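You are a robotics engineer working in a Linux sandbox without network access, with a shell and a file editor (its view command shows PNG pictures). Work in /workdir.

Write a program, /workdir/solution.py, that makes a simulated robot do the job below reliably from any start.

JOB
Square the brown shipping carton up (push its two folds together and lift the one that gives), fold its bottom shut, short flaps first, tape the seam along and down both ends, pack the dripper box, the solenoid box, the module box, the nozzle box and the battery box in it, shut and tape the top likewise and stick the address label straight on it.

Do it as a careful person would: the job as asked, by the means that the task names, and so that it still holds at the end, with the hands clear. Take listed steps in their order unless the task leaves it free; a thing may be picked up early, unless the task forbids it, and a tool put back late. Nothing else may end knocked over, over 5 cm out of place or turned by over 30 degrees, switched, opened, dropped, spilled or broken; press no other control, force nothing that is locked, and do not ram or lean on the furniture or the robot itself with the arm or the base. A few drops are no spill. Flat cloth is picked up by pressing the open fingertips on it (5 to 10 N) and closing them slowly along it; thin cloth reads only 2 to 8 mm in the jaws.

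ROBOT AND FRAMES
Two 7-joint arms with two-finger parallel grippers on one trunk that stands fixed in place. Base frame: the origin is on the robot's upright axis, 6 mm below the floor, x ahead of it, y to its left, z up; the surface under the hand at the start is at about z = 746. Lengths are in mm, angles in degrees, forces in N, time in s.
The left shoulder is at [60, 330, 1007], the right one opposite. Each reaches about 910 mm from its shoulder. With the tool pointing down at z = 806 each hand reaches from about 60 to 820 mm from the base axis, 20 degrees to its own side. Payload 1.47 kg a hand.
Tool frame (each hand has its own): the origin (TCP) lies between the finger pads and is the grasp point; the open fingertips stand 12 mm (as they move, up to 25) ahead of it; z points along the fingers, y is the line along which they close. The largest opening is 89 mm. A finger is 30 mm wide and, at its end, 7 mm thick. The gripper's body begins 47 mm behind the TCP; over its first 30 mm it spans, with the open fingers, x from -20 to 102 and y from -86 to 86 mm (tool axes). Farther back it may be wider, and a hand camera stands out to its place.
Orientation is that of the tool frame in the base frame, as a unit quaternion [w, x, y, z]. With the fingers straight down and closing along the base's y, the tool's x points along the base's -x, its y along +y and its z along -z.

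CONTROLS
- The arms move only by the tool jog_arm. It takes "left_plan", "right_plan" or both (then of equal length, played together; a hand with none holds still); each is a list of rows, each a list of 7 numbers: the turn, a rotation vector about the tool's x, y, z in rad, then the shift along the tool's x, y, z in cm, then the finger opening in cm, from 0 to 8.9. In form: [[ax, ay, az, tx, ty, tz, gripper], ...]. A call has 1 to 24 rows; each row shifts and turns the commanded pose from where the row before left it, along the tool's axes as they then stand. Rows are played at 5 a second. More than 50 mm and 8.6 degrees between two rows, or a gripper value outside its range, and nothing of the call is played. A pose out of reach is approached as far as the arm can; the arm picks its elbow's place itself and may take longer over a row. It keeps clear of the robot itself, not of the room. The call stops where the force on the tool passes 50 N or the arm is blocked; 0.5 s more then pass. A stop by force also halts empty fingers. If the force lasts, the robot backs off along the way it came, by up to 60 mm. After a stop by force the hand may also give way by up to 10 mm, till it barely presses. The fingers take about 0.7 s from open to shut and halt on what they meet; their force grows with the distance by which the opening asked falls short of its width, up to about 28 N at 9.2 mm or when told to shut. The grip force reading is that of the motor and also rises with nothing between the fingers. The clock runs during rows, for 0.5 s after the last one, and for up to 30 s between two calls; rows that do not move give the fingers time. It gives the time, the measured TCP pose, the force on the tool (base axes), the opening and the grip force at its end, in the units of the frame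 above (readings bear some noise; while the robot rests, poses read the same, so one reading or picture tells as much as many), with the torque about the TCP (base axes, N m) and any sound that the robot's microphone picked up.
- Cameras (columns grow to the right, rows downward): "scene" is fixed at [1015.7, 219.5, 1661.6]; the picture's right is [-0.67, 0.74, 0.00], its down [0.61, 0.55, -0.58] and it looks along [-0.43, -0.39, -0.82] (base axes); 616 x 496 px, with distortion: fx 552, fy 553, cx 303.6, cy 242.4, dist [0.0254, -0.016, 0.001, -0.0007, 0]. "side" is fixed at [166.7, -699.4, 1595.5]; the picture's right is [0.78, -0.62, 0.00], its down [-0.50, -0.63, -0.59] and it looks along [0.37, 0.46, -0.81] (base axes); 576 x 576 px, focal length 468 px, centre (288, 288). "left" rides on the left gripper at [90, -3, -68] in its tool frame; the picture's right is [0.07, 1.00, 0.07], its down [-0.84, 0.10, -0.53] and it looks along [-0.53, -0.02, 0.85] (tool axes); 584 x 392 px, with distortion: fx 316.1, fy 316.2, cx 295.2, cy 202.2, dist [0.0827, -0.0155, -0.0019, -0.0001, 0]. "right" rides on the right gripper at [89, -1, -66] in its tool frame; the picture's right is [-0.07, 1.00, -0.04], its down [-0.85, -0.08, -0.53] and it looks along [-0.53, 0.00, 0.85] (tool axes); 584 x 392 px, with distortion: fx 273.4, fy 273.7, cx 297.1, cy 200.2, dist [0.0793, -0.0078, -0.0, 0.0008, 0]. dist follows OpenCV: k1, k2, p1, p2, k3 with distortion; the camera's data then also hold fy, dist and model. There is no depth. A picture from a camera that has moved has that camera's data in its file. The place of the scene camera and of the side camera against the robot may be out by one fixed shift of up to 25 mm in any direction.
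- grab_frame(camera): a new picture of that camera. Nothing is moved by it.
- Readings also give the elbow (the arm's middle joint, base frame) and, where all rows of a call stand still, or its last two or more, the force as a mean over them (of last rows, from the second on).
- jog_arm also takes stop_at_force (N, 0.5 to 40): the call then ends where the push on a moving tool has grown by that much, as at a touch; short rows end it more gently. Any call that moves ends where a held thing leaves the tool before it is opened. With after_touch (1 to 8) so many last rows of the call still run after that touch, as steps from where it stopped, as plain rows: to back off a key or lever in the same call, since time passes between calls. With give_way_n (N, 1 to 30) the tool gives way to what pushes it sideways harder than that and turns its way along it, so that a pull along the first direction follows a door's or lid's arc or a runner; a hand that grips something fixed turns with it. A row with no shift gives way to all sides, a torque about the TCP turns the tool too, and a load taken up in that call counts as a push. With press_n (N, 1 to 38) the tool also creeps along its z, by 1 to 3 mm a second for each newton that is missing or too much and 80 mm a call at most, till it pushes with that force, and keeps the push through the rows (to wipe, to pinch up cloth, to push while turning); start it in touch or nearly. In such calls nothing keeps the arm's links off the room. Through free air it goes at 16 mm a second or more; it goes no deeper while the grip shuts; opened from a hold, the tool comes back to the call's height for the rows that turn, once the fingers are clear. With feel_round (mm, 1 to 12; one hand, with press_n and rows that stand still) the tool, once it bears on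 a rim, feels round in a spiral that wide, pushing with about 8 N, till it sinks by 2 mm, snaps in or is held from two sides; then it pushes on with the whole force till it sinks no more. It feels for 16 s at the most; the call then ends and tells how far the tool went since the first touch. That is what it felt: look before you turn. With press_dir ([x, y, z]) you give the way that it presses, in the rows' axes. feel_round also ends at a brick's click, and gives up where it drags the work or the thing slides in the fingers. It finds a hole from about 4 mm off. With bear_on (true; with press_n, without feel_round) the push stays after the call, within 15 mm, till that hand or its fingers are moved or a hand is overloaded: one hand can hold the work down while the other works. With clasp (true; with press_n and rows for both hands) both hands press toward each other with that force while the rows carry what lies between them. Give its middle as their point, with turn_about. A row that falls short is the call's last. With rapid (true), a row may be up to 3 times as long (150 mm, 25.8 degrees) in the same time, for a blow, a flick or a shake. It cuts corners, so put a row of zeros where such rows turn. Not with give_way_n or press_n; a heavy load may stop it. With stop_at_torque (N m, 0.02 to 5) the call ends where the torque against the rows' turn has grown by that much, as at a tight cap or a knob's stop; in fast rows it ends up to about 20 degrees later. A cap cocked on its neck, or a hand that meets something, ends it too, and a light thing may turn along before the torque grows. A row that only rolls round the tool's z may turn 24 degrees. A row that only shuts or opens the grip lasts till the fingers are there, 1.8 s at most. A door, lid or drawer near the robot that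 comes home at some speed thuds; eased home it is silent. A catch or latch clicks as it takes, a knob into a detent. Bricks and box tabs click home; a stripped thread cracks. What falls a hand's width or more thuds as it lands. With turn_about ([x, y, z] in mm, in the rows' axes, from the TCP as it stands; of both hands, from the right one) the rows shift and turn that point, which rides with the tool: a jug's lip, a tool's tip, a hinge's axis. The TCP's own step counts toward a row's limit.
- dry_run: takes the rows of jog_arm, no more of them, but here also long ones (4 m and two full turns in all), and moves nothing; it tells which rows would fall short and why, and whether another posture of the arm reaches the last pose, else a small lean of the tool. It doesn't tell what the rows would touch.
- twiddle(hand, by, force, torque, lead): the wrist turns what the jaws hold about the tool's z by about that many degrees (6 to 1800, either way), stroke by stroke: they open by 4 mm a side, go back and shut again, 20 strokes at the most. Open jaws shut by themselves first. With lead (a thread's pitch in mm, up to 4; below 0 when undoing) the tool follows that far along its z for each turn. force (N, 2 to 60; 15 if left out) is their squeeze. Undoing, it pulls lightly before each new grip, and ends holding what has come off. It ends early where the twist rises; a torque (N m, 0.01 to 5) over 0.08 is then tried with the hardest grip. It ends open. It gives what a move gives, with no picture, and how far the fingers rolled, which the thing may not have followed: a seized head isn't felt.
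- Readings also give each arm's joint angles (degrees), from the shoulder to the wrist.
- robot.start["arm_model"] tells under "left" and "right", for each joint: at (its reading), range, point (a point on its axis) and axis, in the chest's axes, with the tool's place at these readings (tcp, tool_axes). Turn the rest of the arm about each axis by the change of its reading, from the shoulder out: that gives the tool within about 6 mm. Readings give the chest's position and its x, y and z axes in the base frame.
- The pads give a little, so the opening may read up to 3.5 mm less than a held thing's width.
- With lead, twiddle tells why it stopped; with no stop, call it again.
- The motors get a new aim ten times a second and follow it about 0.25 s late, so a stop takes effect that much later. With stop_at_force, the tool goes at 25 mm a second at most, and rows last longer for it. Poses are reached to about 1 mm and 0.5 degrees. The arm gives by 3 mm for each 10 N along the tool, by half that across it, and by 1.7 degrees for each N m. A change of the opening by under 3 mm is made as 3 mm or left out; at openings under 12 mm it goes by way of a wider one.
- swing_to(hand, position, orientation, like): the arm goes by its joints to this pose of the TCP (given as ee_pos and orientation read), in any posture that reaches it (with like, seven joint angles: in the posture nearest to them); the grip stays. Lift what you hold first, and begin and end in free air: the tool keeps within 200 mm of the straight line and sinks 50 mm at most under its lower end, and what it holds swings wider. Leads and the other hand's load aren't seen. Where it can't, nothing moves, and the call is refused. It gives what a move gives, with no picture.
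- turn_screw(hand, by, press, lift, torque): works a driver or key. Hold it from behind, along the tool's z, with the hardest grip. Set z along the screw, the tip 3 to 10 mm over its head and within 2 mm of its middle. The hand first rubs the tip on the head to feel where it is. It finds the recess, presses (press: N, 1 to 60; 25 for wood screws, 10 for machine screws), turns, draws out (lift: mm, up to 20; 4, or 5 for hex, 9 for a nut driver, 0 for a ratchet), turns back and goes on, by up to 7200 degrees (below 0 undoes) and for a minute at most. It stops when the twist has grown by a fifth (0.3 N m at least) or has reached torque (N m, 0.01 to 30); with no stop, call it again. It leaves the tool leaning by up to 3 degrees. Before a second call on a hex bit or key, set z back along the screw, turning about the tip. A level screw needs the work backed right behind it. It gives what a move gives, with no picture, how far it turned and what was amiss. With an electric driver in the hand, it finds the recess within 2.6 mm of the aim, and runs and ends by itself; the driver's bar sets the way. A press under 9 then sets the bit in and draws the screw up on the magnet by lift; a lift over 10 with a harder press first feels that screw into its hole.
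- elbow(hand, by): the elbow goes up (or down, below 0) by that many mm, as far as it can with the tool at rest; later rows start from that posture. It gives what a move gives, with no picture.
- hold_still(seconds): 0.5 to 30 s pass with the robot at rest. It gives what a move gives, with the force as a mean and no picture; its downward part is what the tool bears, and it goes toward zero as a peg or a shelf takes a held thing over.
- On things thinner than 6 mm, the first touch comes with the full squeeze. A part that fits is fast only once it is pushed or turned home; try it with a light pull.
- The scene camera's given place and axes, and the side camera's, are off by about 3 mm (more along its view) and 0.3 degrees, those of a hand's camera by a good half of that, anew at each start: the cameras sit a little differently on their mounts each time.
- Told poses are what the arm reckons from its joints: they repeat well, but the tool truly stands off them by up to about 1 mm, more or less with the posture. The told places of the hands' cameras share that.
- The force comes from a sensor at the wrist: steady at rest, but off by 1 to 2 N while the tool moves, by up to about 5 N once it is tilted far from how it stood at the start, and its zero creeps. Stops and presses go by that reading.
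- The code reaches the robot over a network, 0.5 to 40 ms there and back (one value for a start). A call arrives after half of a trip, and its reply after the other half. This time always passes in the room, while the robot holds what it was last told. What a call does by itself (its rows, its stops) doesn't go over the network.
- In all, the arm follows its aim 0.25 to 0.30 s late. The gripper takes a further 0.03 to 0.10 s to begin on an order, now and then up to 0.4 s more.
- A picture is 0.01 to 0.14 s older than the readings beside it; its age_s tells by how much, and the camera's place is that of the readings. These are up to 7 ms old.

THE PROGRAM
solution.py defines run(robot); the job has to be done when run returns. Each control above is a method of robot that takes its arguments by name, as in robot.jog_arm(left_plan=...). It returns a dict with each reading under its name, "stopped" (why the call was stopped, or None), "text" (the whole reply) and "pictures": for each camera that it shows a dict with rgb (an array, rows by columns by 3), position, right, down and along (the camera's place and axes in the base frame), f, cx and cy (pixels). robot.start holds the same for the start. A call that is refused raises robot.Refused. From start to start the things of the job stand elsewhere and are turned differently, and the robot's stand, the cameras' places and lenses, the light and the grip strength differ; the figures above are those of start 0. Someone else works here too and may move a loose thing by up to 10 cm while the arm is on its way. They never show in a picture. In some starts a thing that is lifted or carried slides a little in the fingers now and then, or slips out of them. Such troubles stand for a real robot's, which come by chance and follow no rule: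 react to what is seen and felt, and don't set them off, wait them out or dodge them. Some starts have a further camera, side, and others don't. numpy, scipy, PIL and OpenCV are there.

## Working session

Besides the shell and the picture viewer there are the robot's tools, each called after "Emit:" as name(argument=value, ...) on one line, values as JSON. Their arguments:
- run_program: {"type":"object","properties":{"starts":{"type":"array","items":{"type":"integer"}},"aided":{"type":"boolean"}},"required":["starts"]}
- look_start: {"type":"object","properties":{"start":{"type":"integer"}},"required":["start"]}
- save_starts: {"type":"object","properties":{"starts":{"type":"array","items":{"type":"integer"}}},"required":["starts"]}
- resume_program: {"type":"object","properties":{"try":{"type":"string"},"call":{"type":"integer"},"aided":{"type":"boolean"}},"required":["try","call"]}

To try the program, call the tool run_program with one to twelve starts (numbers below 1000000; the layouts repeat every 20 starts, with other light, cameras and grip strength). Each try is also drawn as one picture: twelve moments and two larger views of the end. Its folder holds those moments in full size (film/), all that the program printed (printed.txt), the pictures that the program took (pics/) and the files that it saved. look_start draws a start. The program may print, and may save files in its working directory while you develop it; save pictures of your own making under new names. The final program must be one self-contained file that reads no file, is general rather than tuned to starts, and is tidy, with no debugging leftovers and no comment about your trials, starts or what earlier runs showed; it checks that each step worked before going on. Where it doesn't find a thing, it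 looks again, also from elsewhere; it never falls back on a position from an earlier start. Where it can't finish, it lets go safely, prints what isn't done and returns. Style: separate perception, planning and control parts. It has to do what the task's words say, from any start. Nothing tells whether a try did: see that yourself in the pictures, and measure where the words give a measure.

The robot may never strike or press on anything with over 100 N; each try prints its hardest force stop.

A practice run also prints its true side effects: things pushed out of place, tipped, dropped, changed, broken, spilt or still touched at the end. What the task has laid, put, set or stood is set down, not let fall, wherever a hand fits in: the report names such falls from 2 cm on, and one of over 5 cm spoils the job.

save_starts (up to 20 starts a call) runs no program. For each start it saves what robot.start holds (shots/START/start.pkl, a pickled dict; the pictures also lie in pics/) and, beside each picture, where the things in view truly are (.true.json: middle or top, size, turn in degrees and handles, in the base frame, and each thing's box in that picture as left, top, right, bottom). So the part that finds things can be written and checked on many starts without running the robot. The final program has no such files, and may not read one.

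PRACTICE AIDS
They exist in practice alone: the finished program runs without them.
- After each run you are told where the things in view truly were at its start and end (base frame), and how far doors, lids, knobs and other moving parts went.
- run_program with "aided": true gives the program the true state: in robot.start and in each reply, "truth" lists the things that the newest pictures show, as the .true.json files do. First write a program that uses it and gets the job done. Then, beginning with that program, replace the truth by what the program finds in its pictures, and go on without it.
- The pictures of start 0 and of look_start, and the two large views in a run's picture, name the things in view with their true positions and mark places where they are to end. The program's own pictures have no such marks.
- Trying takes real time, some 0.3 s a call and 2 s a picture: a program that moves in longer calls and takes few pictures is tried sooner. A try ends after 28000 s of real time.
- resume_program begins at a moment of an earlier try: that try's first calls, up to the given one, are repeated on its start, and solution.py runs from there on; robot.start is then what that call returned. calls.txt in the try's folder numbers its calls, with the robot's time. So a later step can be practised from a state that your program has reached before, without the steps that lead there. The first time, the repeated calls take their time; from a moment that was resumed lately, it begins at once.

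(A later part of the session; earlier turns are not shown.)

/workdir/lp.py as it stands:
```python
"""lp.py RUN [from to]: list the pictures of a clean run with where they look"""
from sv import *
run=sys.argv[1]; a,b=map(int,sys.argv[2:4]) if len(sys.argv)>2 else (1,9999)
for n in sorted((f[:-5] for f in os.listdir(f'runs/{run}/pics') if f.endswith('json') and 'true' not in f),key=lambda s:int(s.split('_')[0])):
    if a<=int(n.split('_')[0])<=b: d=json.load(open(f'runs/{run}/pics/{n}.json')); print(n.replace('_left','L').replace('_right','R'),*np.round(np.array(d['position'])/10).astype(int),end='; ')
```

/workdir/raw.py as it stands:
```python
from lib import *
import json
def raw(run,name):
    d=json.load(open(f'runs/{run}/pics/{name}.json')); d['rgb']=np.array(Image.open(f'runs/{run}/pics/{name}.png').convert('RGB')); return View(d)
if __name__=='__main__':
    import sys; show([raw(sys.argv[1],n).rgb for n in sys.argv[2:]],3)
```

Emit:
run_program(starts=[518,519,521,522,525,528])

```text
start 518: the program ran to its end; ended at 1009 s after 575 calls; force stops 0; side effects: none; picture: runs/110_start518/film.png
truly, at the start (base frame, mm): brown shipping carton middle [560.0, -305.0, 734.0], turned -108.0 degrees; dripper box middle [434.0, 7.0, 752.0], turned 85.0 degrees; brown shipping carton inside top [523.0, -293.0, 826.0], turned -108.0 degrees; solenoid box middle [522.0, 0.0, 754.0], turned -86.0 degrees; module box middle [542.0, 174.0, 749.0], turned -106.0 degrees; nozzle box middle [539.0, -108.0, 747.0], turned 141.0 degrees; battery box middle [409.0, -92.0, 743.0], turned -88.0 degrees; address label middle [700.0, -69.0, 808.0], turned -112.0 degrees; brown shipping carton left bottom flap middle [483.0, -259.0, 741.0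], turned to 0.0 degrees (shut 90.0, open 0.0); brown shipping carton front bottom flap middle [473.0, -277.0, 734.0], turned to 0.0 degrees (shut 90.0, open 0.0); brown shipping carton left wall middle [566.0, -285.0, 741.0], turned to 2.0 degrees (shut 90.0, open 0.0); brown shipping carton back bottom flap middle [419.0, -449.0, 744.0], turned to 0.0 degrees (shut 90.0, open 0.0); brown shipping carton back wall middle [506.0, -476.0, 744.0], turned to 178.0 degrees (shut 90.0, open 0.0); brown shipping carton right bottom flap middle [417.0, -469.0, 737.0], turned to -0.0 degrees (shut 90.0, open 0.0); brown shipping carton right wall middle [500.0, -496.0, 737.0], turned to 2.0 degrees (shut 90.0, open 0.0); brown shipping carton left top flap middle [650.0, -312.0, 741.0], turned to 0.0 degrees (shut 90.0, open 0.0)
truly, at the end (base frame, mm): brown shipping carton middle [531.0, -319.0, 780.0], turned -90.0 degrees; dripper box middle [494.0, -259.0, 759.0], turned -89.0 degrees; brown shipping carton inside top [440.0, -320.0, 740.0], turned -90.0 degrees; solenoid box middle [418.0, -254.0, 761.0], turned 91.0 degrees; module box middle [494.0, -378.0, 756.0], turned 91.0 degrees; nozzle box middle [417.0, -345.0, 754.0], turned 90.0 degrees; battery box middle [495.0, -264.0, 789.0], turned 91.0 degrees; address label middle [395.0, -321.0, 827.0], turned 179.0 degrees; brown shipping carton back top flap middle [393.0, -318.0, 825.0], turned to 90.2 degrees (shut 90.0, open 0.0); brown shipping carton left top flap middle [438.0, -252.0, 822.0], turned to 89.9 degrees (shut 90.0, open 0.0); brown shipping carton front top flap middle [486.0, -320.0, 825.0], turned to 90.2 degrees (shut 90.0, open 0.0); brown shipping carton right top flap middle [441.0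, -385.0, 822.0], turned to 89.9 degrees (shut 90.0, open 0.0); brown shipping carton left wall middle [439.0, -207.0, 780.0], turned to 90.8 degrees (shut 90.0, open 0.0); brown shipping carton back wall middle [348.0, -318.0, 780.0], turned to 89.2 degrees (shut 90.0, open 0.0); brown shipping carton left bottom flap middle [438.0, -252.0, 738.0], turned to 89.7 degrees (shut 90.0, open 0.0); brown shipping carton back bottom flap middle [393.0, -318.0, 734.0], turned to 90.0 degrees (shut 90.0, open 0.0)
truly, parts that move: brown shipping carton left bottom flap turns from 90 (shut) to 0 (open) degrees: 0 at the start, 0 to 113.9 on the way, 89.7 at the end; brown shipping carton front bottom flap turns from 90 (shut) to 0 (open) degrees: 0 at the start, 0 to 90.3 on the way, 90 at the end; brown shipping carton left wall turns from 90 (shut) to 0 (open) degrees: 2 at the start, 2 to 135 on the way, 90.8 at the end; brown shipping carton back bottom flap turns from 90 (shut) to 0 (open) degrees: 0 at the start, -0.9 to 90.3 on the way, 90 at the end; brown shipping carton back wall turns from 90 (shut) to 0 (open) degrees: 178 at the start, 45 to 178 on the way, 89.2 at the end; brown shipping carton right bottom flap turns from 90 (shut) to 0 (open) degrees: -0 at the start, -0.7 to 117.1 on the way, 89.7 at the end; brown shipping carton right wall turns from 90 (shut) to 0 (open) degrees: 2 at the start, 2 to 135 on the way, 90.8 at the end; brown shipping carton left top flap turns from 90 (shut) to 0 (open) degrees: 0 at the start, 0 to 96.5 on the way, 89.9 at the end
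the carton is packed, taped and labelled

start 519: the program ran to its end; ended at 917 s after 556 calls; force stops 0; side effects: none; picture: runs/110_start519/film.png
truly, at the start (base frame, mm): brown shipping carton middle [513.0, -2.0, 739.0], turned -57.0 degrees; dripper box middle [422.0, 333.0, 757.0], turned -93.0 degrees; brown shipping carton inside top [480.0, -24.0, 831.0], turned -57.0 degrees; solenoid box middle [538.0, 337.0, 759.0], turned -45.0 degrees; module box middle [296.0, 354.0, 754.0], turned -122.0 degrees; nozzle box middle [410.0, 243.0, 752.0], turned 85.0 degrees; battery box middle [334.0, 189.0, 748.0], turned -95.0 degrees; address label middle [659.0, 276.0, 812.0], turned -105.0 degrees; brown shipping carton left bottom flap middle [429.0, -34.0, 746.0], turned to 0.0 degrees (shut 90.0, open 0.0); brown shipping carton front bottom flap middle [437.0, -53.0, 739.0], turned to 0.0 degrees (shut 90.0, open 0.0); brown shipping carton left wall middle [502.0, 15.0, 746.0], turned to 2.0 degrees (shut 90.0, open 0.0); brown shipping carton back bottom flap middle [536.0, -203.0, 749.0], turned to 0.0 degrees (shut 90.0, open 0.0); brown shipping carton right bottom flap middle [551.0, -217.0, 742.0], turned to -0.0 degrees (shut 90.0, open 0.0); brown shipping carton back wall middle [612.0, -152.0, 749.0], turned to 178.0 degrees (shut 90.0, open 0.0); brown shipping carton left top flap middle [575.0, 63.0, 746.0], turned to 0.0 degrees (shut 90.0, open 0.0); brown shipping carton front top flap middle [590.0, 48.0, 739.0], turned to 0.0 degrees (shut 90.0, open 0.0)
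truly, at the end (base frame, mm): brown shipping carton middle [543.0, -159.0, 784.0], turned -85.0 degrees; dripper box middle [492.0, -108.0, 765.0], turned 96.0 degrees; brown shipping carton inside top [451.0, -168.0, 745.0], turned -85.0 degrees; solenoid box middle [515.0, -221.0, 767.0], turned -85.0 degrees; module box middle [411.0, -139.0, 761.0], turned -84.0 degrees; nozzle box middle [450.0, -233.0, 760.0], turned 95.0 degrees; battery box middle [410.0, -135.0, 790.0], turned 96.0 degrees; address label middle [410.0, -171.0, 832.0], turned -175.0 degrees; brown shipping carton back top flap middle [405.0, -171.0, 830.0], turned to 90.2 degrees (shut 90.0, open 0.0); brown shipping carton left top flap middle [445.0, -101.0, 826.0], turned to 89.9 degrees (shut 90.0, open 0.0); brown shipping carton front top flap middle [497.0, -164.0, 830.0], turned to 90.2 degrees (shut 90.0, open 0.0); brown shipping carton right top flap middle [457.0, -233.0, 826.0], turned to 89.9 degrees (shut 90.0, open 0.0); brown shipping carton left wall middle [441.0, -56.0, 784.0], turned to 90.1 degrees (shut 90.0, open 0.0); brown shipping carton back wall middle [360.0, -175.0, 784.0], turned to 89.9 degrees (shut 90.0, open 0.0); brown shipping carton left bottom flap middle [445.0, -101.0, 743.0], turned to 89.7 degrees (shut 90.0, open 0.0); brown shipping carton back bottom flap middle [405.0, -171.0, 739.0], turned to 90.0 degrees (shut 90.0, open 0.0)
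truly, parts that move: brown shipping carton left bottom flap turns from 90 (shut) to 0 (open) degrees: 0 at the start, 0 to 116.2 on the way, 89.7 at the end; brown shipping carton front bottom flap turns from 90 (shut) to 0 (open) degrees: 0 at the start, 0 to 90.3 on the way, 90 at the end; brown shipping carton left wall turns from 90 (shut) to 0 (open) degrees: 2 at the start, 2 to 135 on the way, 90.1 at the end; brown shipping carton back bottom flap turns from 90 (shut) to 0 (open) degrees: 0 at the start, -1.1 to 90.3 on the way, 90 at the end; brown shipping carton right bottom flap turns from 90 (shut) to 0 (open) degrees: -0 at the start, -0.5 to 117.6 on the way, 89.7 at the end; brown shipping carton back wall turns from 90 (shut) to 0 (open) degrees: 178 at the start, 45 to 178 on the way, 89.9 at the end; brown shipping carton left top flap turns from 90 (shut) to 0 (open) degrees: 0 at the start, 0 to 99.9 on the way, 89.9 at the end; brown shipping carton front top flap turns from 90 (shut) to 0 (open) degrees: 0 at the start, -1.7 to 90.3 on the way, 90.2 at the end
the carton is packed, taped and labelled

start 521: the program ran to its end; ended at 516 s after 336 calls; force stops 0; side effects: none; picture: runs/110_start521/film.png
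truly, at the start (base frame, mm): brown shipping carton middle [401.0, -197.0, 737.0], turned -103.0 degrees; dripper box middle [300.0, -6.0, 754.0], turned 99.0 degrees; brown shipping carton inside top [363.0, -188.0, 829.0], turned -103.0 degrees; solenoid box middle [373.0, -3.0, 756.0], turned 80.0 degrees; module box middle [399.0, 205.0, 751.0], turned 153.0 degrees; nozzle box middle [310.0, 227.0, 749.0], turned -1.0 degrees; battery box middle [580.0, -64.0, 746.0], turned 138.0 degrees; address label middle [575.0, 93.0, 810.0], turned -90.0 degrees; label feeder middle [601.0, 94.0, 773.0], turned -90.0 degrees; brown shipping carton left top flap middle [491.0, -197.0, 744.0], turned to 0.0 degrees (shut 90.0, open 0.0); brown shipping carton left wall middle [406.0, -177.0, 744.0], turned to 2.0 degrees (shut 90.0, open 0.0); brown shipping carton front top flap middle [490.0, -217.0, 737.0], turned to 0.0 degrees (shut 90.0, open 0.0); brown shipping carton back top flap middle [450.0, -392.0, 747.0], turned to 0.0 degrees (shut 90.0, open 0.0); brown shipping carton left bottom flap middle [320.0, -157.0, 744.0], turned to 0.0 degrees (shut 90.0, open 0.0); brown shipping carton back wall middle [361.0, -372.0, 747.0], turned to 178.0 degrees (shut 90.0, open 0.0); brown shipping carton front bottom flap middle [312.0, -176.0, 737.0], turned to 0.0 degrees (shut 90.0, open 0.0)
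truly, at the end (base frame, mm): brown shipping carton middle [333.0, -242.0, 872.0], turned -81.0 degrees; dripper box middle [300.0, -6.0, 754.0], turned 99.0 degrees; brown shipping carton inside top [423.0, -227.0, 911.0], turned -81.0 degrees; solenoid box middle [373.0, -3.0, 756.0], turned 80.0 degrees; module box middle [399.0, 205.0, 751.0], turned 153.0 degrees; nozzle box middle [310.0, 227.0, 749.0], turned -1.0 degrees; battery box middle [580.0, -64.0, 746.0], turned 138.0 degrees; address label middle [575.0, 93.0, 810.0], turned -90.0 degrees; brown shipping carton left bottom flap middle [413.0, -160.0, 915.0], turned to 88.4 degrees (shut 90.0, open 0.0); brown shipping carton back bottom flap middle [477.0, -214.0, 945.0], turned to 53.0 degrees (shut 90.0, open 0.0); brown shipping carton front bottom flap middle [369.0, -236.0, 945.0], turned to 53.0 degrees (shut 90.0, open 0.0); brown shipping carton left wall middle [405.0, -115.0, 872.0], turned to 91.0 degrees (shut 90.0, open 0.0); brown shipping carton right bottom flap middle [433.0, -291.0, 915.0], turned to 88.4 degrees (shut 90.0, open 0.0); brown shipping carton back wall middle [513.0, -209.0, 872.0], turned to 89.0 degrees (shut 90.0, open 0.0); brown shipping carton left top flap middle [405.0, -115.0, 784.0], turned to -0.0 degrees (shut 90.0, open 0.0); brown shipping carton right wall middle [441.0, -335.0, 872.0], turned to 91.0 degrees (shut 90.0, open 0.0)
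truly, parts that move: brown shipping carton left top flap turns from 90 (shut) to 0 (open) degrees: 0 at the start, 0 to 0 on the way, -0 at the end; brown shipping carton left wall turns from 90 (shut) to 0 (open) degrees: 2 at the start, 2 to 135 on the way, 91 at the end; brown shipping carton front top flap turns from 90 (shut) to 0 (open) degrees: 0 at the start, 0 to 1.5 on the way, 0.4 at the end; brown shipping carton back top flap turns from 90 (shut) to 0 (open) degrees: 0 at the start, 0 to 1.4 on the way, 1 at the end; brown shipping carton left bottom flap turns from 90 (shut) to 0 (open) degrees: 0 at the start, 0 to 115.6 on the way, 88.4 at the end; brown shipping carton back wall turns from 90 (shut) to 0 (open) degrees: 178 at the start, 45 to 178 on the way, 89 at the end; brown shipping carton front bottom flap turns from 90 (shut) to 0 (open) degrees: 0 at the start, 0 to 90.3 on the way, 53 at the end; brown shipping carton right top flap turns from 90 (shut) to 0 (open) degrees: -0 at the start, -0 to 0.1 on the way, 0.1 at the end
trying again: the gun has slipped out of the fingers
trying again: the gun has slipped out of the fingers
trying again: the gun is not to be seen
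trying again: the gun is not to be seen
trying again: the gun is not to be seen
trying again: the gun is not to be seen
trying again: the gun is not to be seen
not done: put the tape gun back (the gun is not to be seen)
gave up: the gun is not to be seen
not done: tape the bottom; turn the carton over; pack the dripper box; pack the solenoid box; pack the module box; pack the nozzle box; pack the battery box; fold the top shut; tape the top; stick the label on

start 522: the program ran to its end; ended at 889 s after 542 calls; force stops 0; side effects: none; picture: runs/110_start522/film.png
truly, at the start (base frame, mm): brown shipping carton middle [443.0, -189.0, 732.0], turned -88.0 degrees; dripper box middle [364.0, 100.0, 750.0], turned -92.0 degrees; brown shipping carton inside top [403.0, -190.0, 824.0], turned -88.0 degrees; solenoid box middle [390.0, 282.0, 752.0], turned 84.0 degrees; module box middle [434.0, 75.0, 747.0], turned 68.0 degrees; nozzle box middle [558.0, 97.0, 745.0], turned -40.0 degrees; battery box middle [467.0, 176.0, 741.0], turned 158.0 degrees; address label middle [687.0, 145.0, 806.0], turned -102.0 degrees; brown shipping carton left wall middle [442.0, -169.0, 739.0], turned to 2.0 degrees (shut 90.0, open 0.0); brown shipping carton left bottom flap middle [354.0, -172.0, 739.0], turned to 0.0 degrees (shut 90.0, open 0.0); brown shipping carton front bottom flap middle [351.0, -193.0, 732.0], turned to 0.0 degrees (shut 90.0, open 0.0); brown shipping carton left top flap middle [529.0, -165.0, 739.0], turned to 0.0 degrees (shut 90.0, open 0.0); label feeder middle [712.0, 140.0, 768.0], turned -102.0 degrees; brown shipping carton front top flap middle [534.0, -185.0, 732.0], turned to 0.0 degrees (shut 90.0,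 open 0.0); brown shipping carton back wall middle [450.0, -369.0, 742.0], turned to 178.0 degrees (shut 90.0, open 0.0); brown shipping carton back bottom flap middle [359.0, -372.0, 742.0], turned to 0.0 degrees (shut 90.0, open 0.0)
truly, at the end (base frame, mm): brown shipping carton middle [575.0, -189.0, 778.0], turned -85.0 degrees; dripper box middle [533.0, -134.0, 757.0], turned 95.0 degrees; brown shipping carton inside top [483.0, -198.0, 738.0], turned -85.0 degrees; solenoid box middle [541.0, -252.0, 759.0], turned 96.0 degrees; module box middle [454.0, -137.0, 754.0], turned -83.0 degrees; nozzle box middle [450.0, -230.0, 752.0], turned -85.0 degrees; battery box middle [455.0, -144.0, 782.0], turned -83.0 degrees; address label middle [441.0, -202.0, 825.0], turned -175.0 degrees; brown shipping carton back top flap middle [437.0, -202.0, 823.0], turned to 90.2 degrees (shut 90.0, open 0.0); brown shipping carton left top flap middle [477.0, -132.0, 820.0], turned to 89.9 degrees (shut 90.0, open 0.0); brown shipping carton front top flap middle [529.0, -193.0, 823.0], turned to 90.2 degrees (shut 90.0, open 0.0); brown shipping carton right top flap middle [489.0, -263.0, 820.0], turned to 89.9 degrees (shut 90.0, open 0.0); brown shipping carton left wall middle [472.0, -86.0, 778.0], turned to 90.0 degrees (shut 90.0, open 0.0); brown shipping carton back wall middle [392.0, -206.0, 778.0], turned to 90.0 degrees (shut 90.0, open 0.0); brown shipping carton left bottom flap middle [477.0, -132.0, 736.0], turned to 89.7 degrees (shut 90.0, open 0.0); brown shipping carton back bottom flap middle [437.0, -202.0, 732.0], turned to 90.0 degrees (shut 90.0, open 0.0)
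truly, parts that move: brown shipping carton left wall turns from 90 (shut) to 0 (open) degrees: 2 at the start, 2 to 135 on the way, 90 at the end; brown shipping carton left bottom flap turns from 90 (shut) to 0 (open) degrees: 0 at the start, 0 to 116.1 on the way, 89.7 at the end; brown shipping carton front bottom flap turns from 90 (shut) to 0 (open) degrees: 0 at the start, 0 to 90.3 on the way, 90 at the end; brown shipping carton left top flap turns from 90 (shut) to 0 (open) degrees: 0 at the start, 0 to 98.2 on the way, 89.9 at the end; brown shipping carton front top flap turns from 90 (shut) to 0 (open) degrees: 0 at the start, -1.5 to 90.3 on the way, 90.2 at the end; brown shipping carton back wall turns from 90 (shut) to 0 (open) degrees: 178 at the start, 45 to 178 on the way, 90 at the end; brown shipping carton back bottom flap turns from 90 (shut) to 0 (open) degrees: 0 at the start, -1 to 90.3 on the way, 90 at the end; brown shipping carton right wall turns from 90 (shut) to 0 (open) degrees: 2 at the start, 2 to 135 on the way, 90 at the end
trying again: the battery has slipped out of the fingers
the carton is packed, taped and labelled

start 525: the program ran to its end; ended at 880 s after 537 calls; force stops 0; side effects: none; picture: runs/110_start525/film.png
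truly, at the start (base frame, mm): brown shipping carton middle [517.0, -98.0, 732.0], turned -99.0 degrees; dripper box middle [347.0, 263.0, 750.0], turned 35.0 degrees; brown shipping carton inside top [478.0, -92.0, 824.0], turned -99.0 degrees; solenoid box middle [455.0, 98.0, 752.0], turned -31.0 degrees; module box middle [568.0, 205.0, 747.0], turned 33.0 degrees; nozzle box middle [321.0, 79.0, 745.0], turned -41.0 degrees; battery box middle [331.0, -18.0, 741.0], turned -171.0 degrees; address label middle [648.0, 110.0, 806.0], turned -90.0 degrees; brown shipping carton back wall middle [490.0, -276.0, 742.0], turned to 178.0 degrees (shut 90.0, open 0.0); brown shipping carton back top flap middle [580.0, -290.0, 742.0], turned to 0.0 degrees (shut 90.0, open 0.0); leaflet middle [753.0, -277.0, 863.0], turned -96.0 degrees; brown shipping carton back bottom flap middle [399.0, -262.0, 742.0], turned to 0.0 degrees (shut 90.0, open 0.0); brown shipping carton front top flap middle [607.0, -112.0, 732.0], turned to 0.0 degrees (shut 90.0, open 0.0); brown shipping carton left top flap middle [606.0, -91.0, 739.0], turned to 0.0 degrees (shut 90.0, open 0.0); brown shipping carton left wall middle [520.0, -78.0, 739.0], turned to 2.0 degrees (shut 90.0, open 0.0); brown shipping carton front bottom flap middle [427.0, -84.0, 732.0], turned to 0.0 degrees (shut 90.0, open 0.0)
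truly, at the end (base frame, mm): brown shipping carton middle [575.0, -168.0, 778.0], turned -90.0 degrees; dripper box middle [527.0, -107.0, 757.0], turned -91.0 degrees; brown shipping carton inside top [483.0, -169.0, 738.0], turned -90.0 degrees; solenoid box middle [444.0, -106.0, 759.0], turned 91.0 degrees; module box middle [439.0, -216.0, 754.0], turned -91.0 degrees; nozzle box middle [514.0, -225.0, 752.0], turned -89.0 degrees; battery box middle [514.0, -223.0, 778.0], turned -90.0 degrees; address label middle [438.0, -166.0, 825.0], turned -180.0 degrees; brown shipping carton back top flap middle [437.0, -166.0, 823.0], turned to 90.2 degrees (shut 90.0, open 0.0); brown shipping carton left top flap middle [483.0, -101.0, 820.0], turned to 89.9 degrees (shut 90.0, open 0.0); brown shipping carton front top flap middle [530.0, -168.0, 823.0], turned to 90.2 degrees (shut 90.0, open 0.0); brown shipping carton right top flap middle [484.0, -233.0, 820.0], turned to 89.9 degrees (shut 90.0, open 0.0); brown shipping carton left wall middle [483.0, -55.0, 778.0], turned to 90.8 degrees (shut 90.0, open 0.0); brown shipping carton back wall middle [392.0, -166.0, 778.0], turned to 89.2 degrees (shut 90.0, open 0.0); brown shipping carton left bottom flap middle [483.0, -101.0, 736.0], turned to 89.7 degrees (shut 90.0, open 0.0); brown shipping carton back bottom flap middle [437.0, -166.0, 732.0], turned to 90.0 degrees (shut 90.0, open 0.0)
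truly, parts that move: brown shipping carton back wall turns from 90 (shut) to 0 (open) degrees: 178 at the start, 45 to 178 on the way, 89.2 at the end; brown shipping carton back top flap turns from 90 (shut) to 0 (open) degrees: 0 at the start, -0.1 to 90.3 on the way, 90.2 at the end; brown shipping carton back bottom flap turns from 90 (shut) to 0 (open) degrees: 0 at the start, -1 to 90.3 on the way, 90 at the end; brown shipping carton front top flap turns from 90 (shut) to 0 (open) degrees: 0 at the start, -1.1 to 90.3 on the way, 90.2 at the end; brown shipping carton left top flap turns from 90 (shut) to 0 (open) degrees: 0 at the start, 0 to 99.4 on the way, 89.9 at the end; brown shipping carton left wall turns from 90 (shut) to 0 (open) degrees: 2 at the start, 2 to 135 on the way, 90.8 at the end; brown shipping carton front bottom flap turns from 90 (shut) to 0 (open) degrees: 0 at the start, 0 to 90.3 on the way, 90 at the end; brown shipping carton left bottom flap turns from 90 (shut) to 0 (open) degrees: 0 at the start, 0 to 114.4 on the way, 89.7 at the end
the carton is packed, taped and labelled

start 528: the program ran to its end; ended at 919 s after 549 calls; force stops 0; side effects: none; picture: runs/110_start528/film.png
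truly, at the start (base frame, mm): brown shipping carton middle [402.0, -223.0, 744.0], turned -90.0 degrees; dripper box middle [397.0, -36.0, 762.0], turned -75.0 degrees; brown shipping carton inside top [362.0, -223.0, 836.0], turned -90.0 degrees; solenoid box middle [263.0, 177.0, 764.0], turned -81.0 degrees; module box middle [379.0, 106.0, 759.0], turned 105.0 degrees; nozzle box middle [462.0, 29.0, 757.0], turned 81.0 degrees; battery box middle [359.0, 256.0, 753.0], turned -169.0 degrees; address label middle [620.0, 95.0, 818.0], turned -100.0 degrees; brown shipping carton back top flap middle [492.0, -403.0, 754.0], turned to 0.0 degrees (shut 90.0, open 0.0); brown shipping carton back wall middle [401.0, -403.0, 754.0], turned to 178.0 degrees (shut 90.0, open 0.0); brown shipping carton right top flap middle [489.0, -423.0, 747.0], turned to -0.0 degrees (shut 90.0, open 0.0); brown shipping carton right wall middle [401.0, -423.0, 747.0], turned to 2.0 degrees (shut 90.0, open 0.0); brown shipping carton front top flap middle [493.0, -223.0, 744.0], turned to 0.0 degrees (shut 90.0, open 0.0); brown shipping carton left top flap middle [489.0, -203.0, 751.0], turned to 0.0 degrees (shut 90.0, open 0.0); label feeder middle [646.0, 91.0, 780.0], turned -100.0 degrees; brown shipping carton left wall middle [402.0, -203.0, 751.0], turned to 2.0 degrees (shut 90.0, open 0.0)
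truly, at the end (base frame, mm): brown shipping carton middle [513.0, -243.0, 790.0], turned -79.0 degrees; dripper box middle [464.0, -187.0, 769.0], turned 101.0 degrees; solenoid box middle [391.0, -208.0, 771.0], turned 103.0 degrees; module box middle [481.0, -310.0, 766.0], turned 98.0 degrees; nozzle box middle [409.0, -298.0, 764.0], turned 101.0 degrees; battery box middle [465.0, -193.0, 800.0], turned 101.0 degrees; address label middle [380.0, -265.0, 837.0], turned -168.0 degrees; brown shipping carton left top flap middle [409.0, -193.0, 832.0], turned to 89.9 degrees (shut 90.0, open 0.0); brown shipping carton back top flap middle [376.0, -264.0, 835.0], turned to 90.2 degrees (shut 90.0, open 0.0); brown shipping carton front top flap middle [468.0, -252.0, 835.0], turned to 90.2 degrees (shut 90.0, open 0.0); brown shipping carton right top flap middle [436.0, -323.0, 832.0], turned to 89.9 degrees (shut 90.0, open 0.0); brown shipping carton left wall middle [401.0, -148.0, 790.0], turned to 91.5 degrees (shut 90.0, open 0.0); brown shipping carton back wall middle [332.0, -273.0, 790.0], turned to 88.5 degrees (shut 90.0, open 0.0); brown shipping carton left bottom flap middle [409.0, -193.0, 748.0], turned to 89.7 degrees (shut 90.0, open 0.0); brown shipping carton back bottom flap middle [376.0, -264.0, 744.0], turned to 90.0 degrees (shut 90.0, open 0.0); brown shipping carton right wall middle [443.0, -368.0, 790.0], turned to 91.5 degrees (shut 90.0, open 0.0)
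truly, parts that move: brown shipping carton back top flap turns from 90 (shut) to 0 (open) degrees: 0 at the start, -0.2 to 90.3 on the way, 90.2 at the end; brown shipping carton back wall turns from 90 (shut) to 0 (open) degrees: 178 at the start, 45 to 178 on the way, 88.5 at the end; brown shipping carton right top flap turns from 90 (shut) to 0 (open) degrees: -0 at the start, -0.5 to 99.7 on the way, 89.9 at the end; brown shipping carton right wall turns from 90 (shut) to 0 (open) degrees: 2 at the start, 2 to 135 on the way, 91.5 at the end; brown shipping carton front top flap turns from 90 (shut) to 0 (open) degrees: 0 at the start, -0.2 to 90.3 on the way, 90.2 at the end; brown shipping carton left top flap turns from 90 (shut) to 0 (open) degrees: 0 at the start, 0 to 96.3 on the way, 89.9 at the end; brown shipping carton left wall turns from 90 (shut) to 0 (open) degrees: 2 at the start, 2 to 135 on the way, 91.5 at the end; brown shipping carton left bottom flap turns from 90 (shut) to 0 (open) degrees: 0 at the start, 0 to 113.7 on the way, 89.7 at the end
trying again: the dripper has slipped out of the fingers
the carton is packed, taped and labelled
```

```bash
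cd /workdir; python3 ends.py '110_start51[89]' '110_start52[258]'; cp v/a.png v/e110.png; python3 lp.py 110_start521 100 260
```

```text
137R 36 -24 121; 145R 45 -59 110; 150R 41 -58 87; 166R 45 -45 110; 169R 45 -56 115; 172R 45 -33 115; 177R 34 -45 122; 179R 49 -68 110; 198R 31 -48 110; 200R 31 -60 115; 202R 31 -37 115; 204R 19 -48 122; 207R 41 -22 120; 209R 42 -53 120; 213R 38 -9 120; 216R 47 -35 117; 219R 39 -62 120; 223R 31 -48 110; 226R 31 -60 115; 228R 31 -37 115; 230R 19 -48 122; 232R 41 -22 120; 236R 42 -53 120; 239R 38 -9 120; 241R 47 -35 117; 244R 39 -62 120; 249R 31 -48 111; 252R 31 -60 115; 254R 31 -37 115; 256R 19 -48 122; 259R 41 -22 120; 
```

View /workdir/runs/110_start521/film.png

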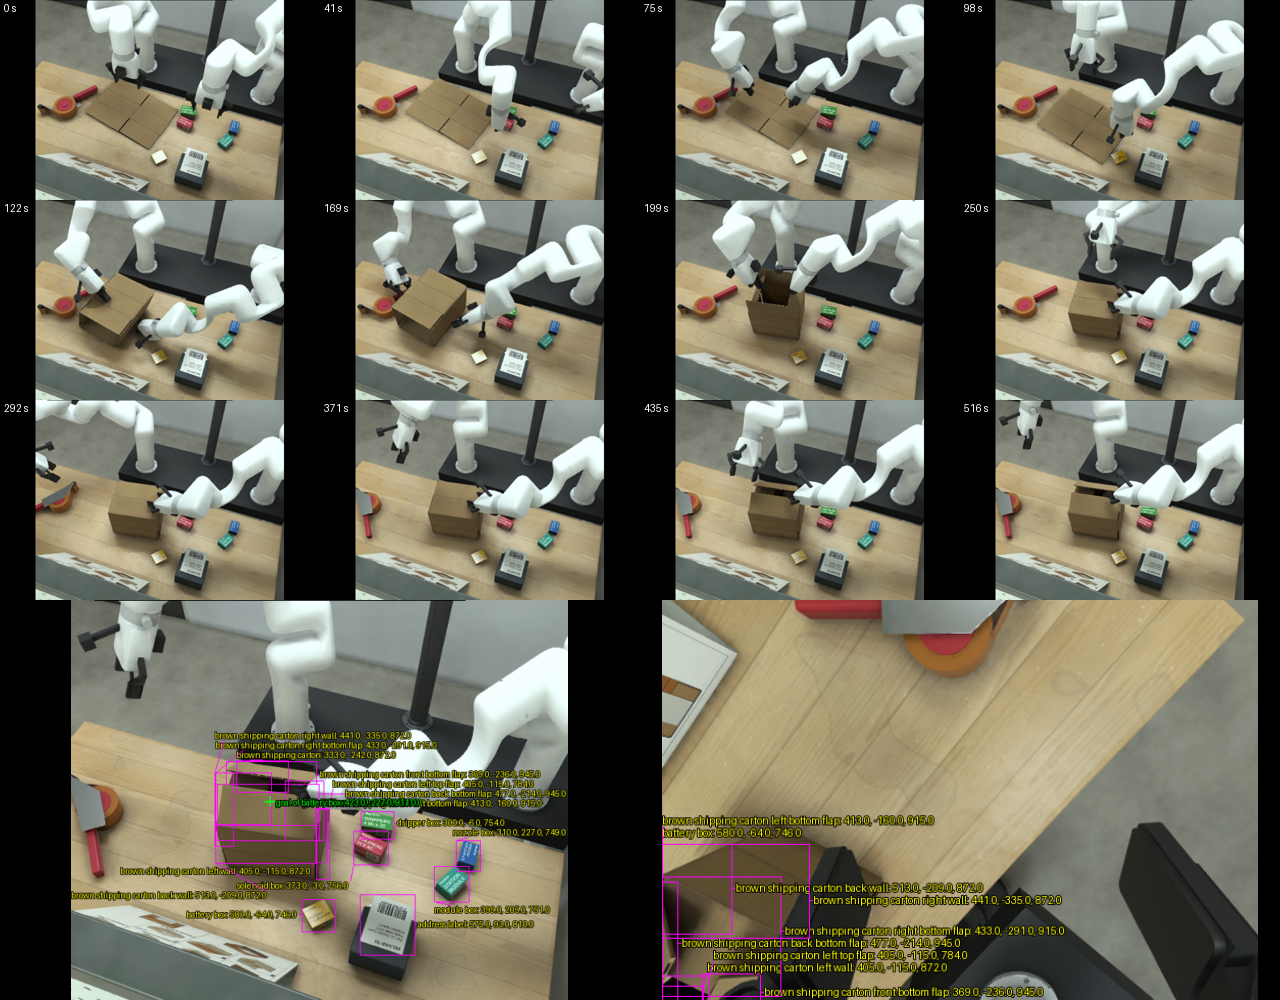

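View /workdir/v/e110.png

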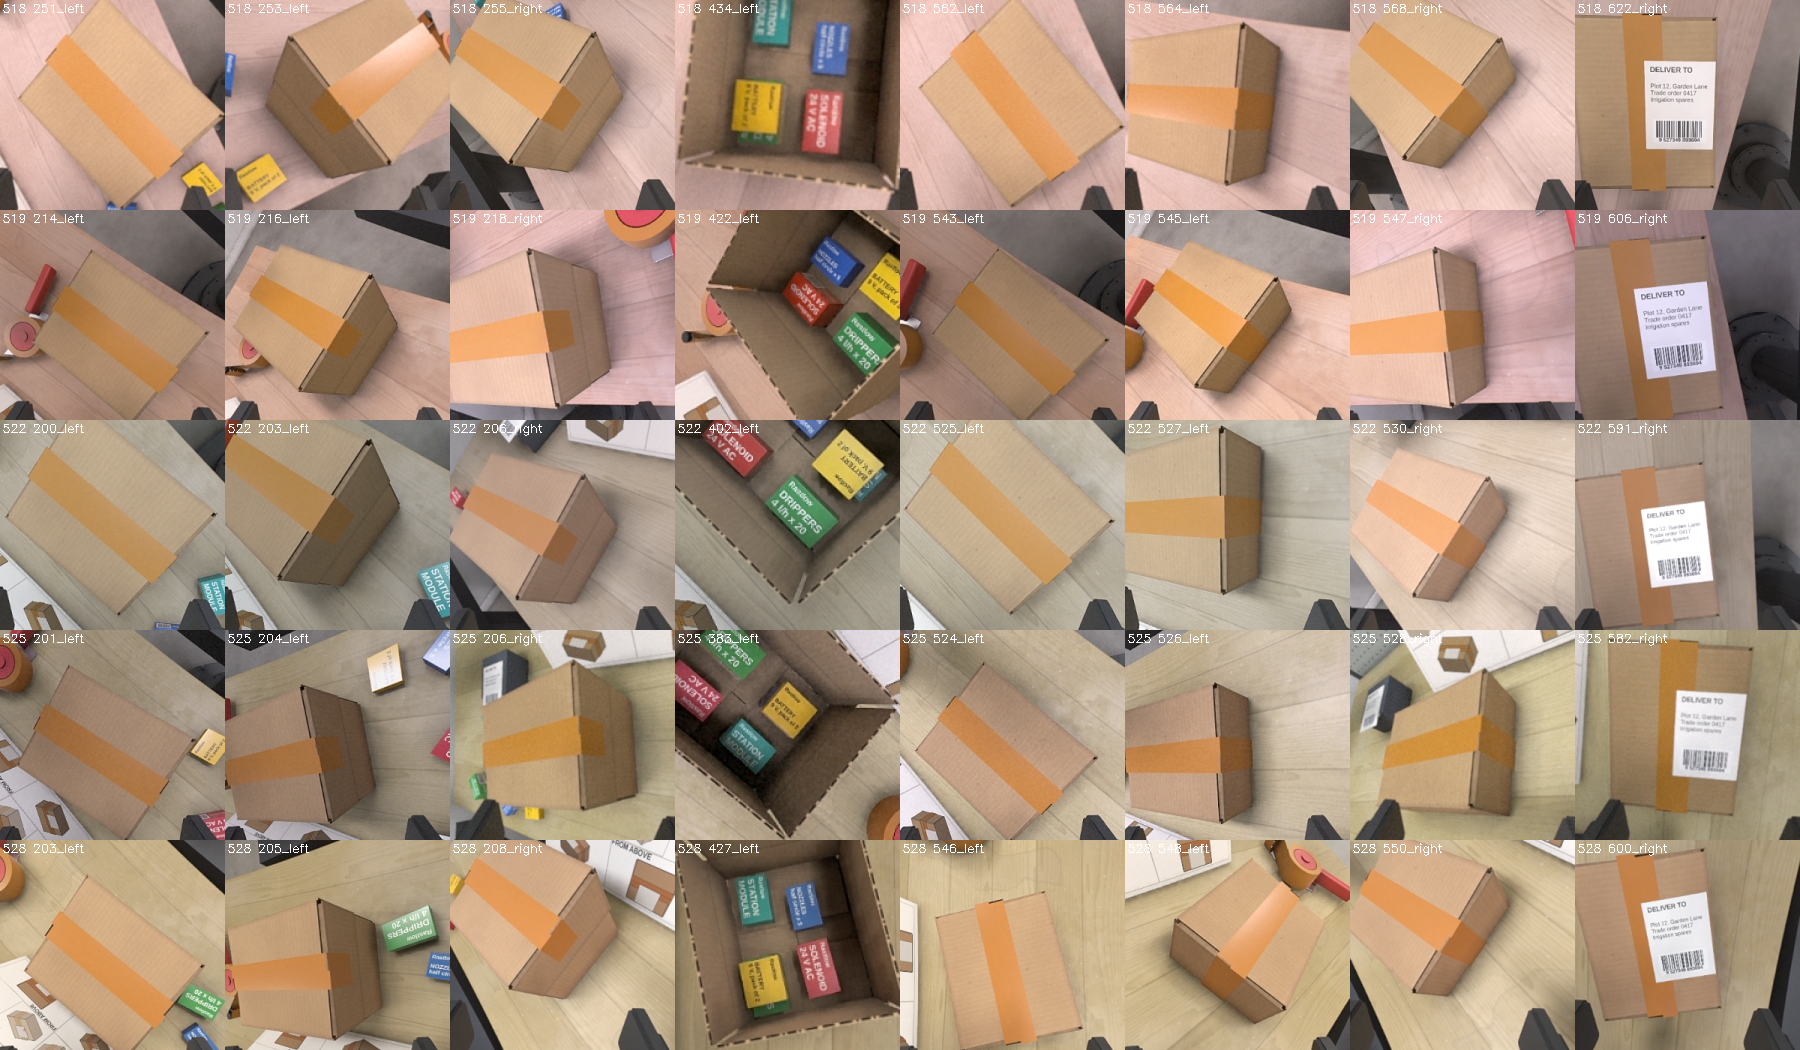

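```bash
cd /workdir; awk '/^def gun_parts|^def gun_lying|^GUN_RESTS|^def find_gun/{f=1} /^def box_outlines|^def find_label/{f=0} f' parts/22_things.py | head -90; sed -n 204,210p parts/10_geometry.py; ls t_gun* t_drop* t_rest* 2>/dev/null; python3 raw.py 110_start521 166_right 179_right 198_right 209_right 219_right 200_right; cp v/a.png v/g521.png
```

```text
GUN_RESTS = {"flat": (rot(X, 180), GUN_HALF[2], (GUN_HUB, GUN_HANDLE)),
             "upside down": (np.eye(3), GUN_HALF[2], (GUN_BUTT, GUN_PLATE, GUN_HUB_BACK)),
             "on edge": (rot(Y, -12) @ rot(X, -90), GUN_AXLE, (GUN_TAPE, GUN_HANDLE))}


def colour_outlines(views, name):
    return Outlines(views, [2.0 * colour_masks(view)[name] - 1 for view in views])


def gun_offset(view, gun):
    """How far the gun between the fingers has shifted along and across its handle, and how much it droops."""
    view.uncover()
    red = colour_outlines([view], "red")
    score, best = climb(lambda x: sum(red.weight(drooped(gun, *x).outward(part), gun.centre) for _, part in (GUN_HUB, GUN_NECK)),
                        [vec(along, 0, droop) for along in range(-30, 31, 10) for droop in range(-8, 45, 4)], vec(3, 1, 2))
    return best if score > 1500 else np.full(3, np.inf)


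def find_gun(views, level, rest="flat"):
    """The tape gun as it rests in a given way. For one on edge, which edge is left open."""
    attitude, height, parts = GUN_RESTS[rest]
    outlines = {colour: colour_outlines(views, colour) for colour, _ in parts}
    main_colour, middle = parts[0][0], parts[0][1].mean(0)
    z = level + height + attitude[2] @ (middle - GUN_ROLL)

    def gun_of(x):
        R = rot(Z, x[2]) @ attitude
        return Block(at_height(x, z) - R @ middle, R, GUN_HALF)

    found = []
    for seed in seeds(views, [colour_masks(view)[main_colour] for view in views], z, 1300, 50, 4):
        score, best = climb(lambda x: sum(outlines[colour].weight(gun_of(x).outward(part), seed) for colour, part in parts),
                            [vec(*seed[:2], yaw) for yaw in range(0, 360, 6)], vec(5, 5, 3))
        gun = gun_of(best)
        if all(share(views, colour, gun.outward(np.linspace(part.mean(0), part, 6)[1:5])) > 0.6 for colour, part in parts):
            found.append((score, gun))
    return max(found, key=score_of, default=(0, None))[1]


def over_bench(view, bench):
    """The pixels that look onto the bench, or onto something that stands on it."""
    mask = np.zeros(view.free.shape, np.uint8)
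    points = Block(bench.at(0, 0, bench.half[2]), bench.R, (bench.half - 12) * (1, 1, 0)).points(20)
    cv2.fillConvexPoly(mask, cv2.convexHull(view.project(points[view.depth(points) > 100]).astype(np.int32)), 1)
    return mask > 0


def learn_bench_tone(views, bench):
    """Note how each camera shows the bench, whose pale wood may be nearer to grey than to board."""
    tones = [view.tones[over_bench(view, bench) & (view.free > 0), 1:] for view in views]
    for view in views:
        view.learnt["bench"] = np.median(np.vstack([part for other, part in zip(views, tones) if other.learnt is view.learnt]), 0)


def white_outlines(views):
    masks = [colour_masks(view)["white"].astype(np.uint8) for view in views]
    return Outlines(views, [2.0 * cv2.morphologyEx(mask, cv2.MORPH_CLOSE, np.ones((5, 5))) - 1 for mask in masks])


def label_lies_at(view, place):
    """Whether the label lies near a place and in line with it."""
    white, start = white_outlines([view]), vec(*place.centre[:2], place.yaw)
    score, best = climb(lambda x: white.weight(placed(x, place.centre[2], x[2], LABEL_HALF).corners(), place.centre),
                        [start], vec(6, 6, 5))
    return score > 2000 and (np.abs(best - start) < (20, 20, 7)).all()


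# The tape gun's frame, as it lies: x along the handle toward the roller, z down.
# In the fingers it may droop about GUN_PIVOT, till the hand leans by GUN_REST against it.
GUN_HALF, GUN_GRIP, GUN_ROLL, GUN_ROLLER = vec(154, 63, 29), vec(-58, 16.5, 0), vec(38, -9, 0), vec(143, 52, 0)
GUN_HOIST, GUN_PIVOT, GUN_REST = vec(-105, 16.5, 0), vec(-40, 16.5, 18), 46.5
GUN_AXLE = 58       # height of the roll's axle when the gun stands on edge

# The label's x runs from its free end toward the back of the feeder.
t_gun.py
```

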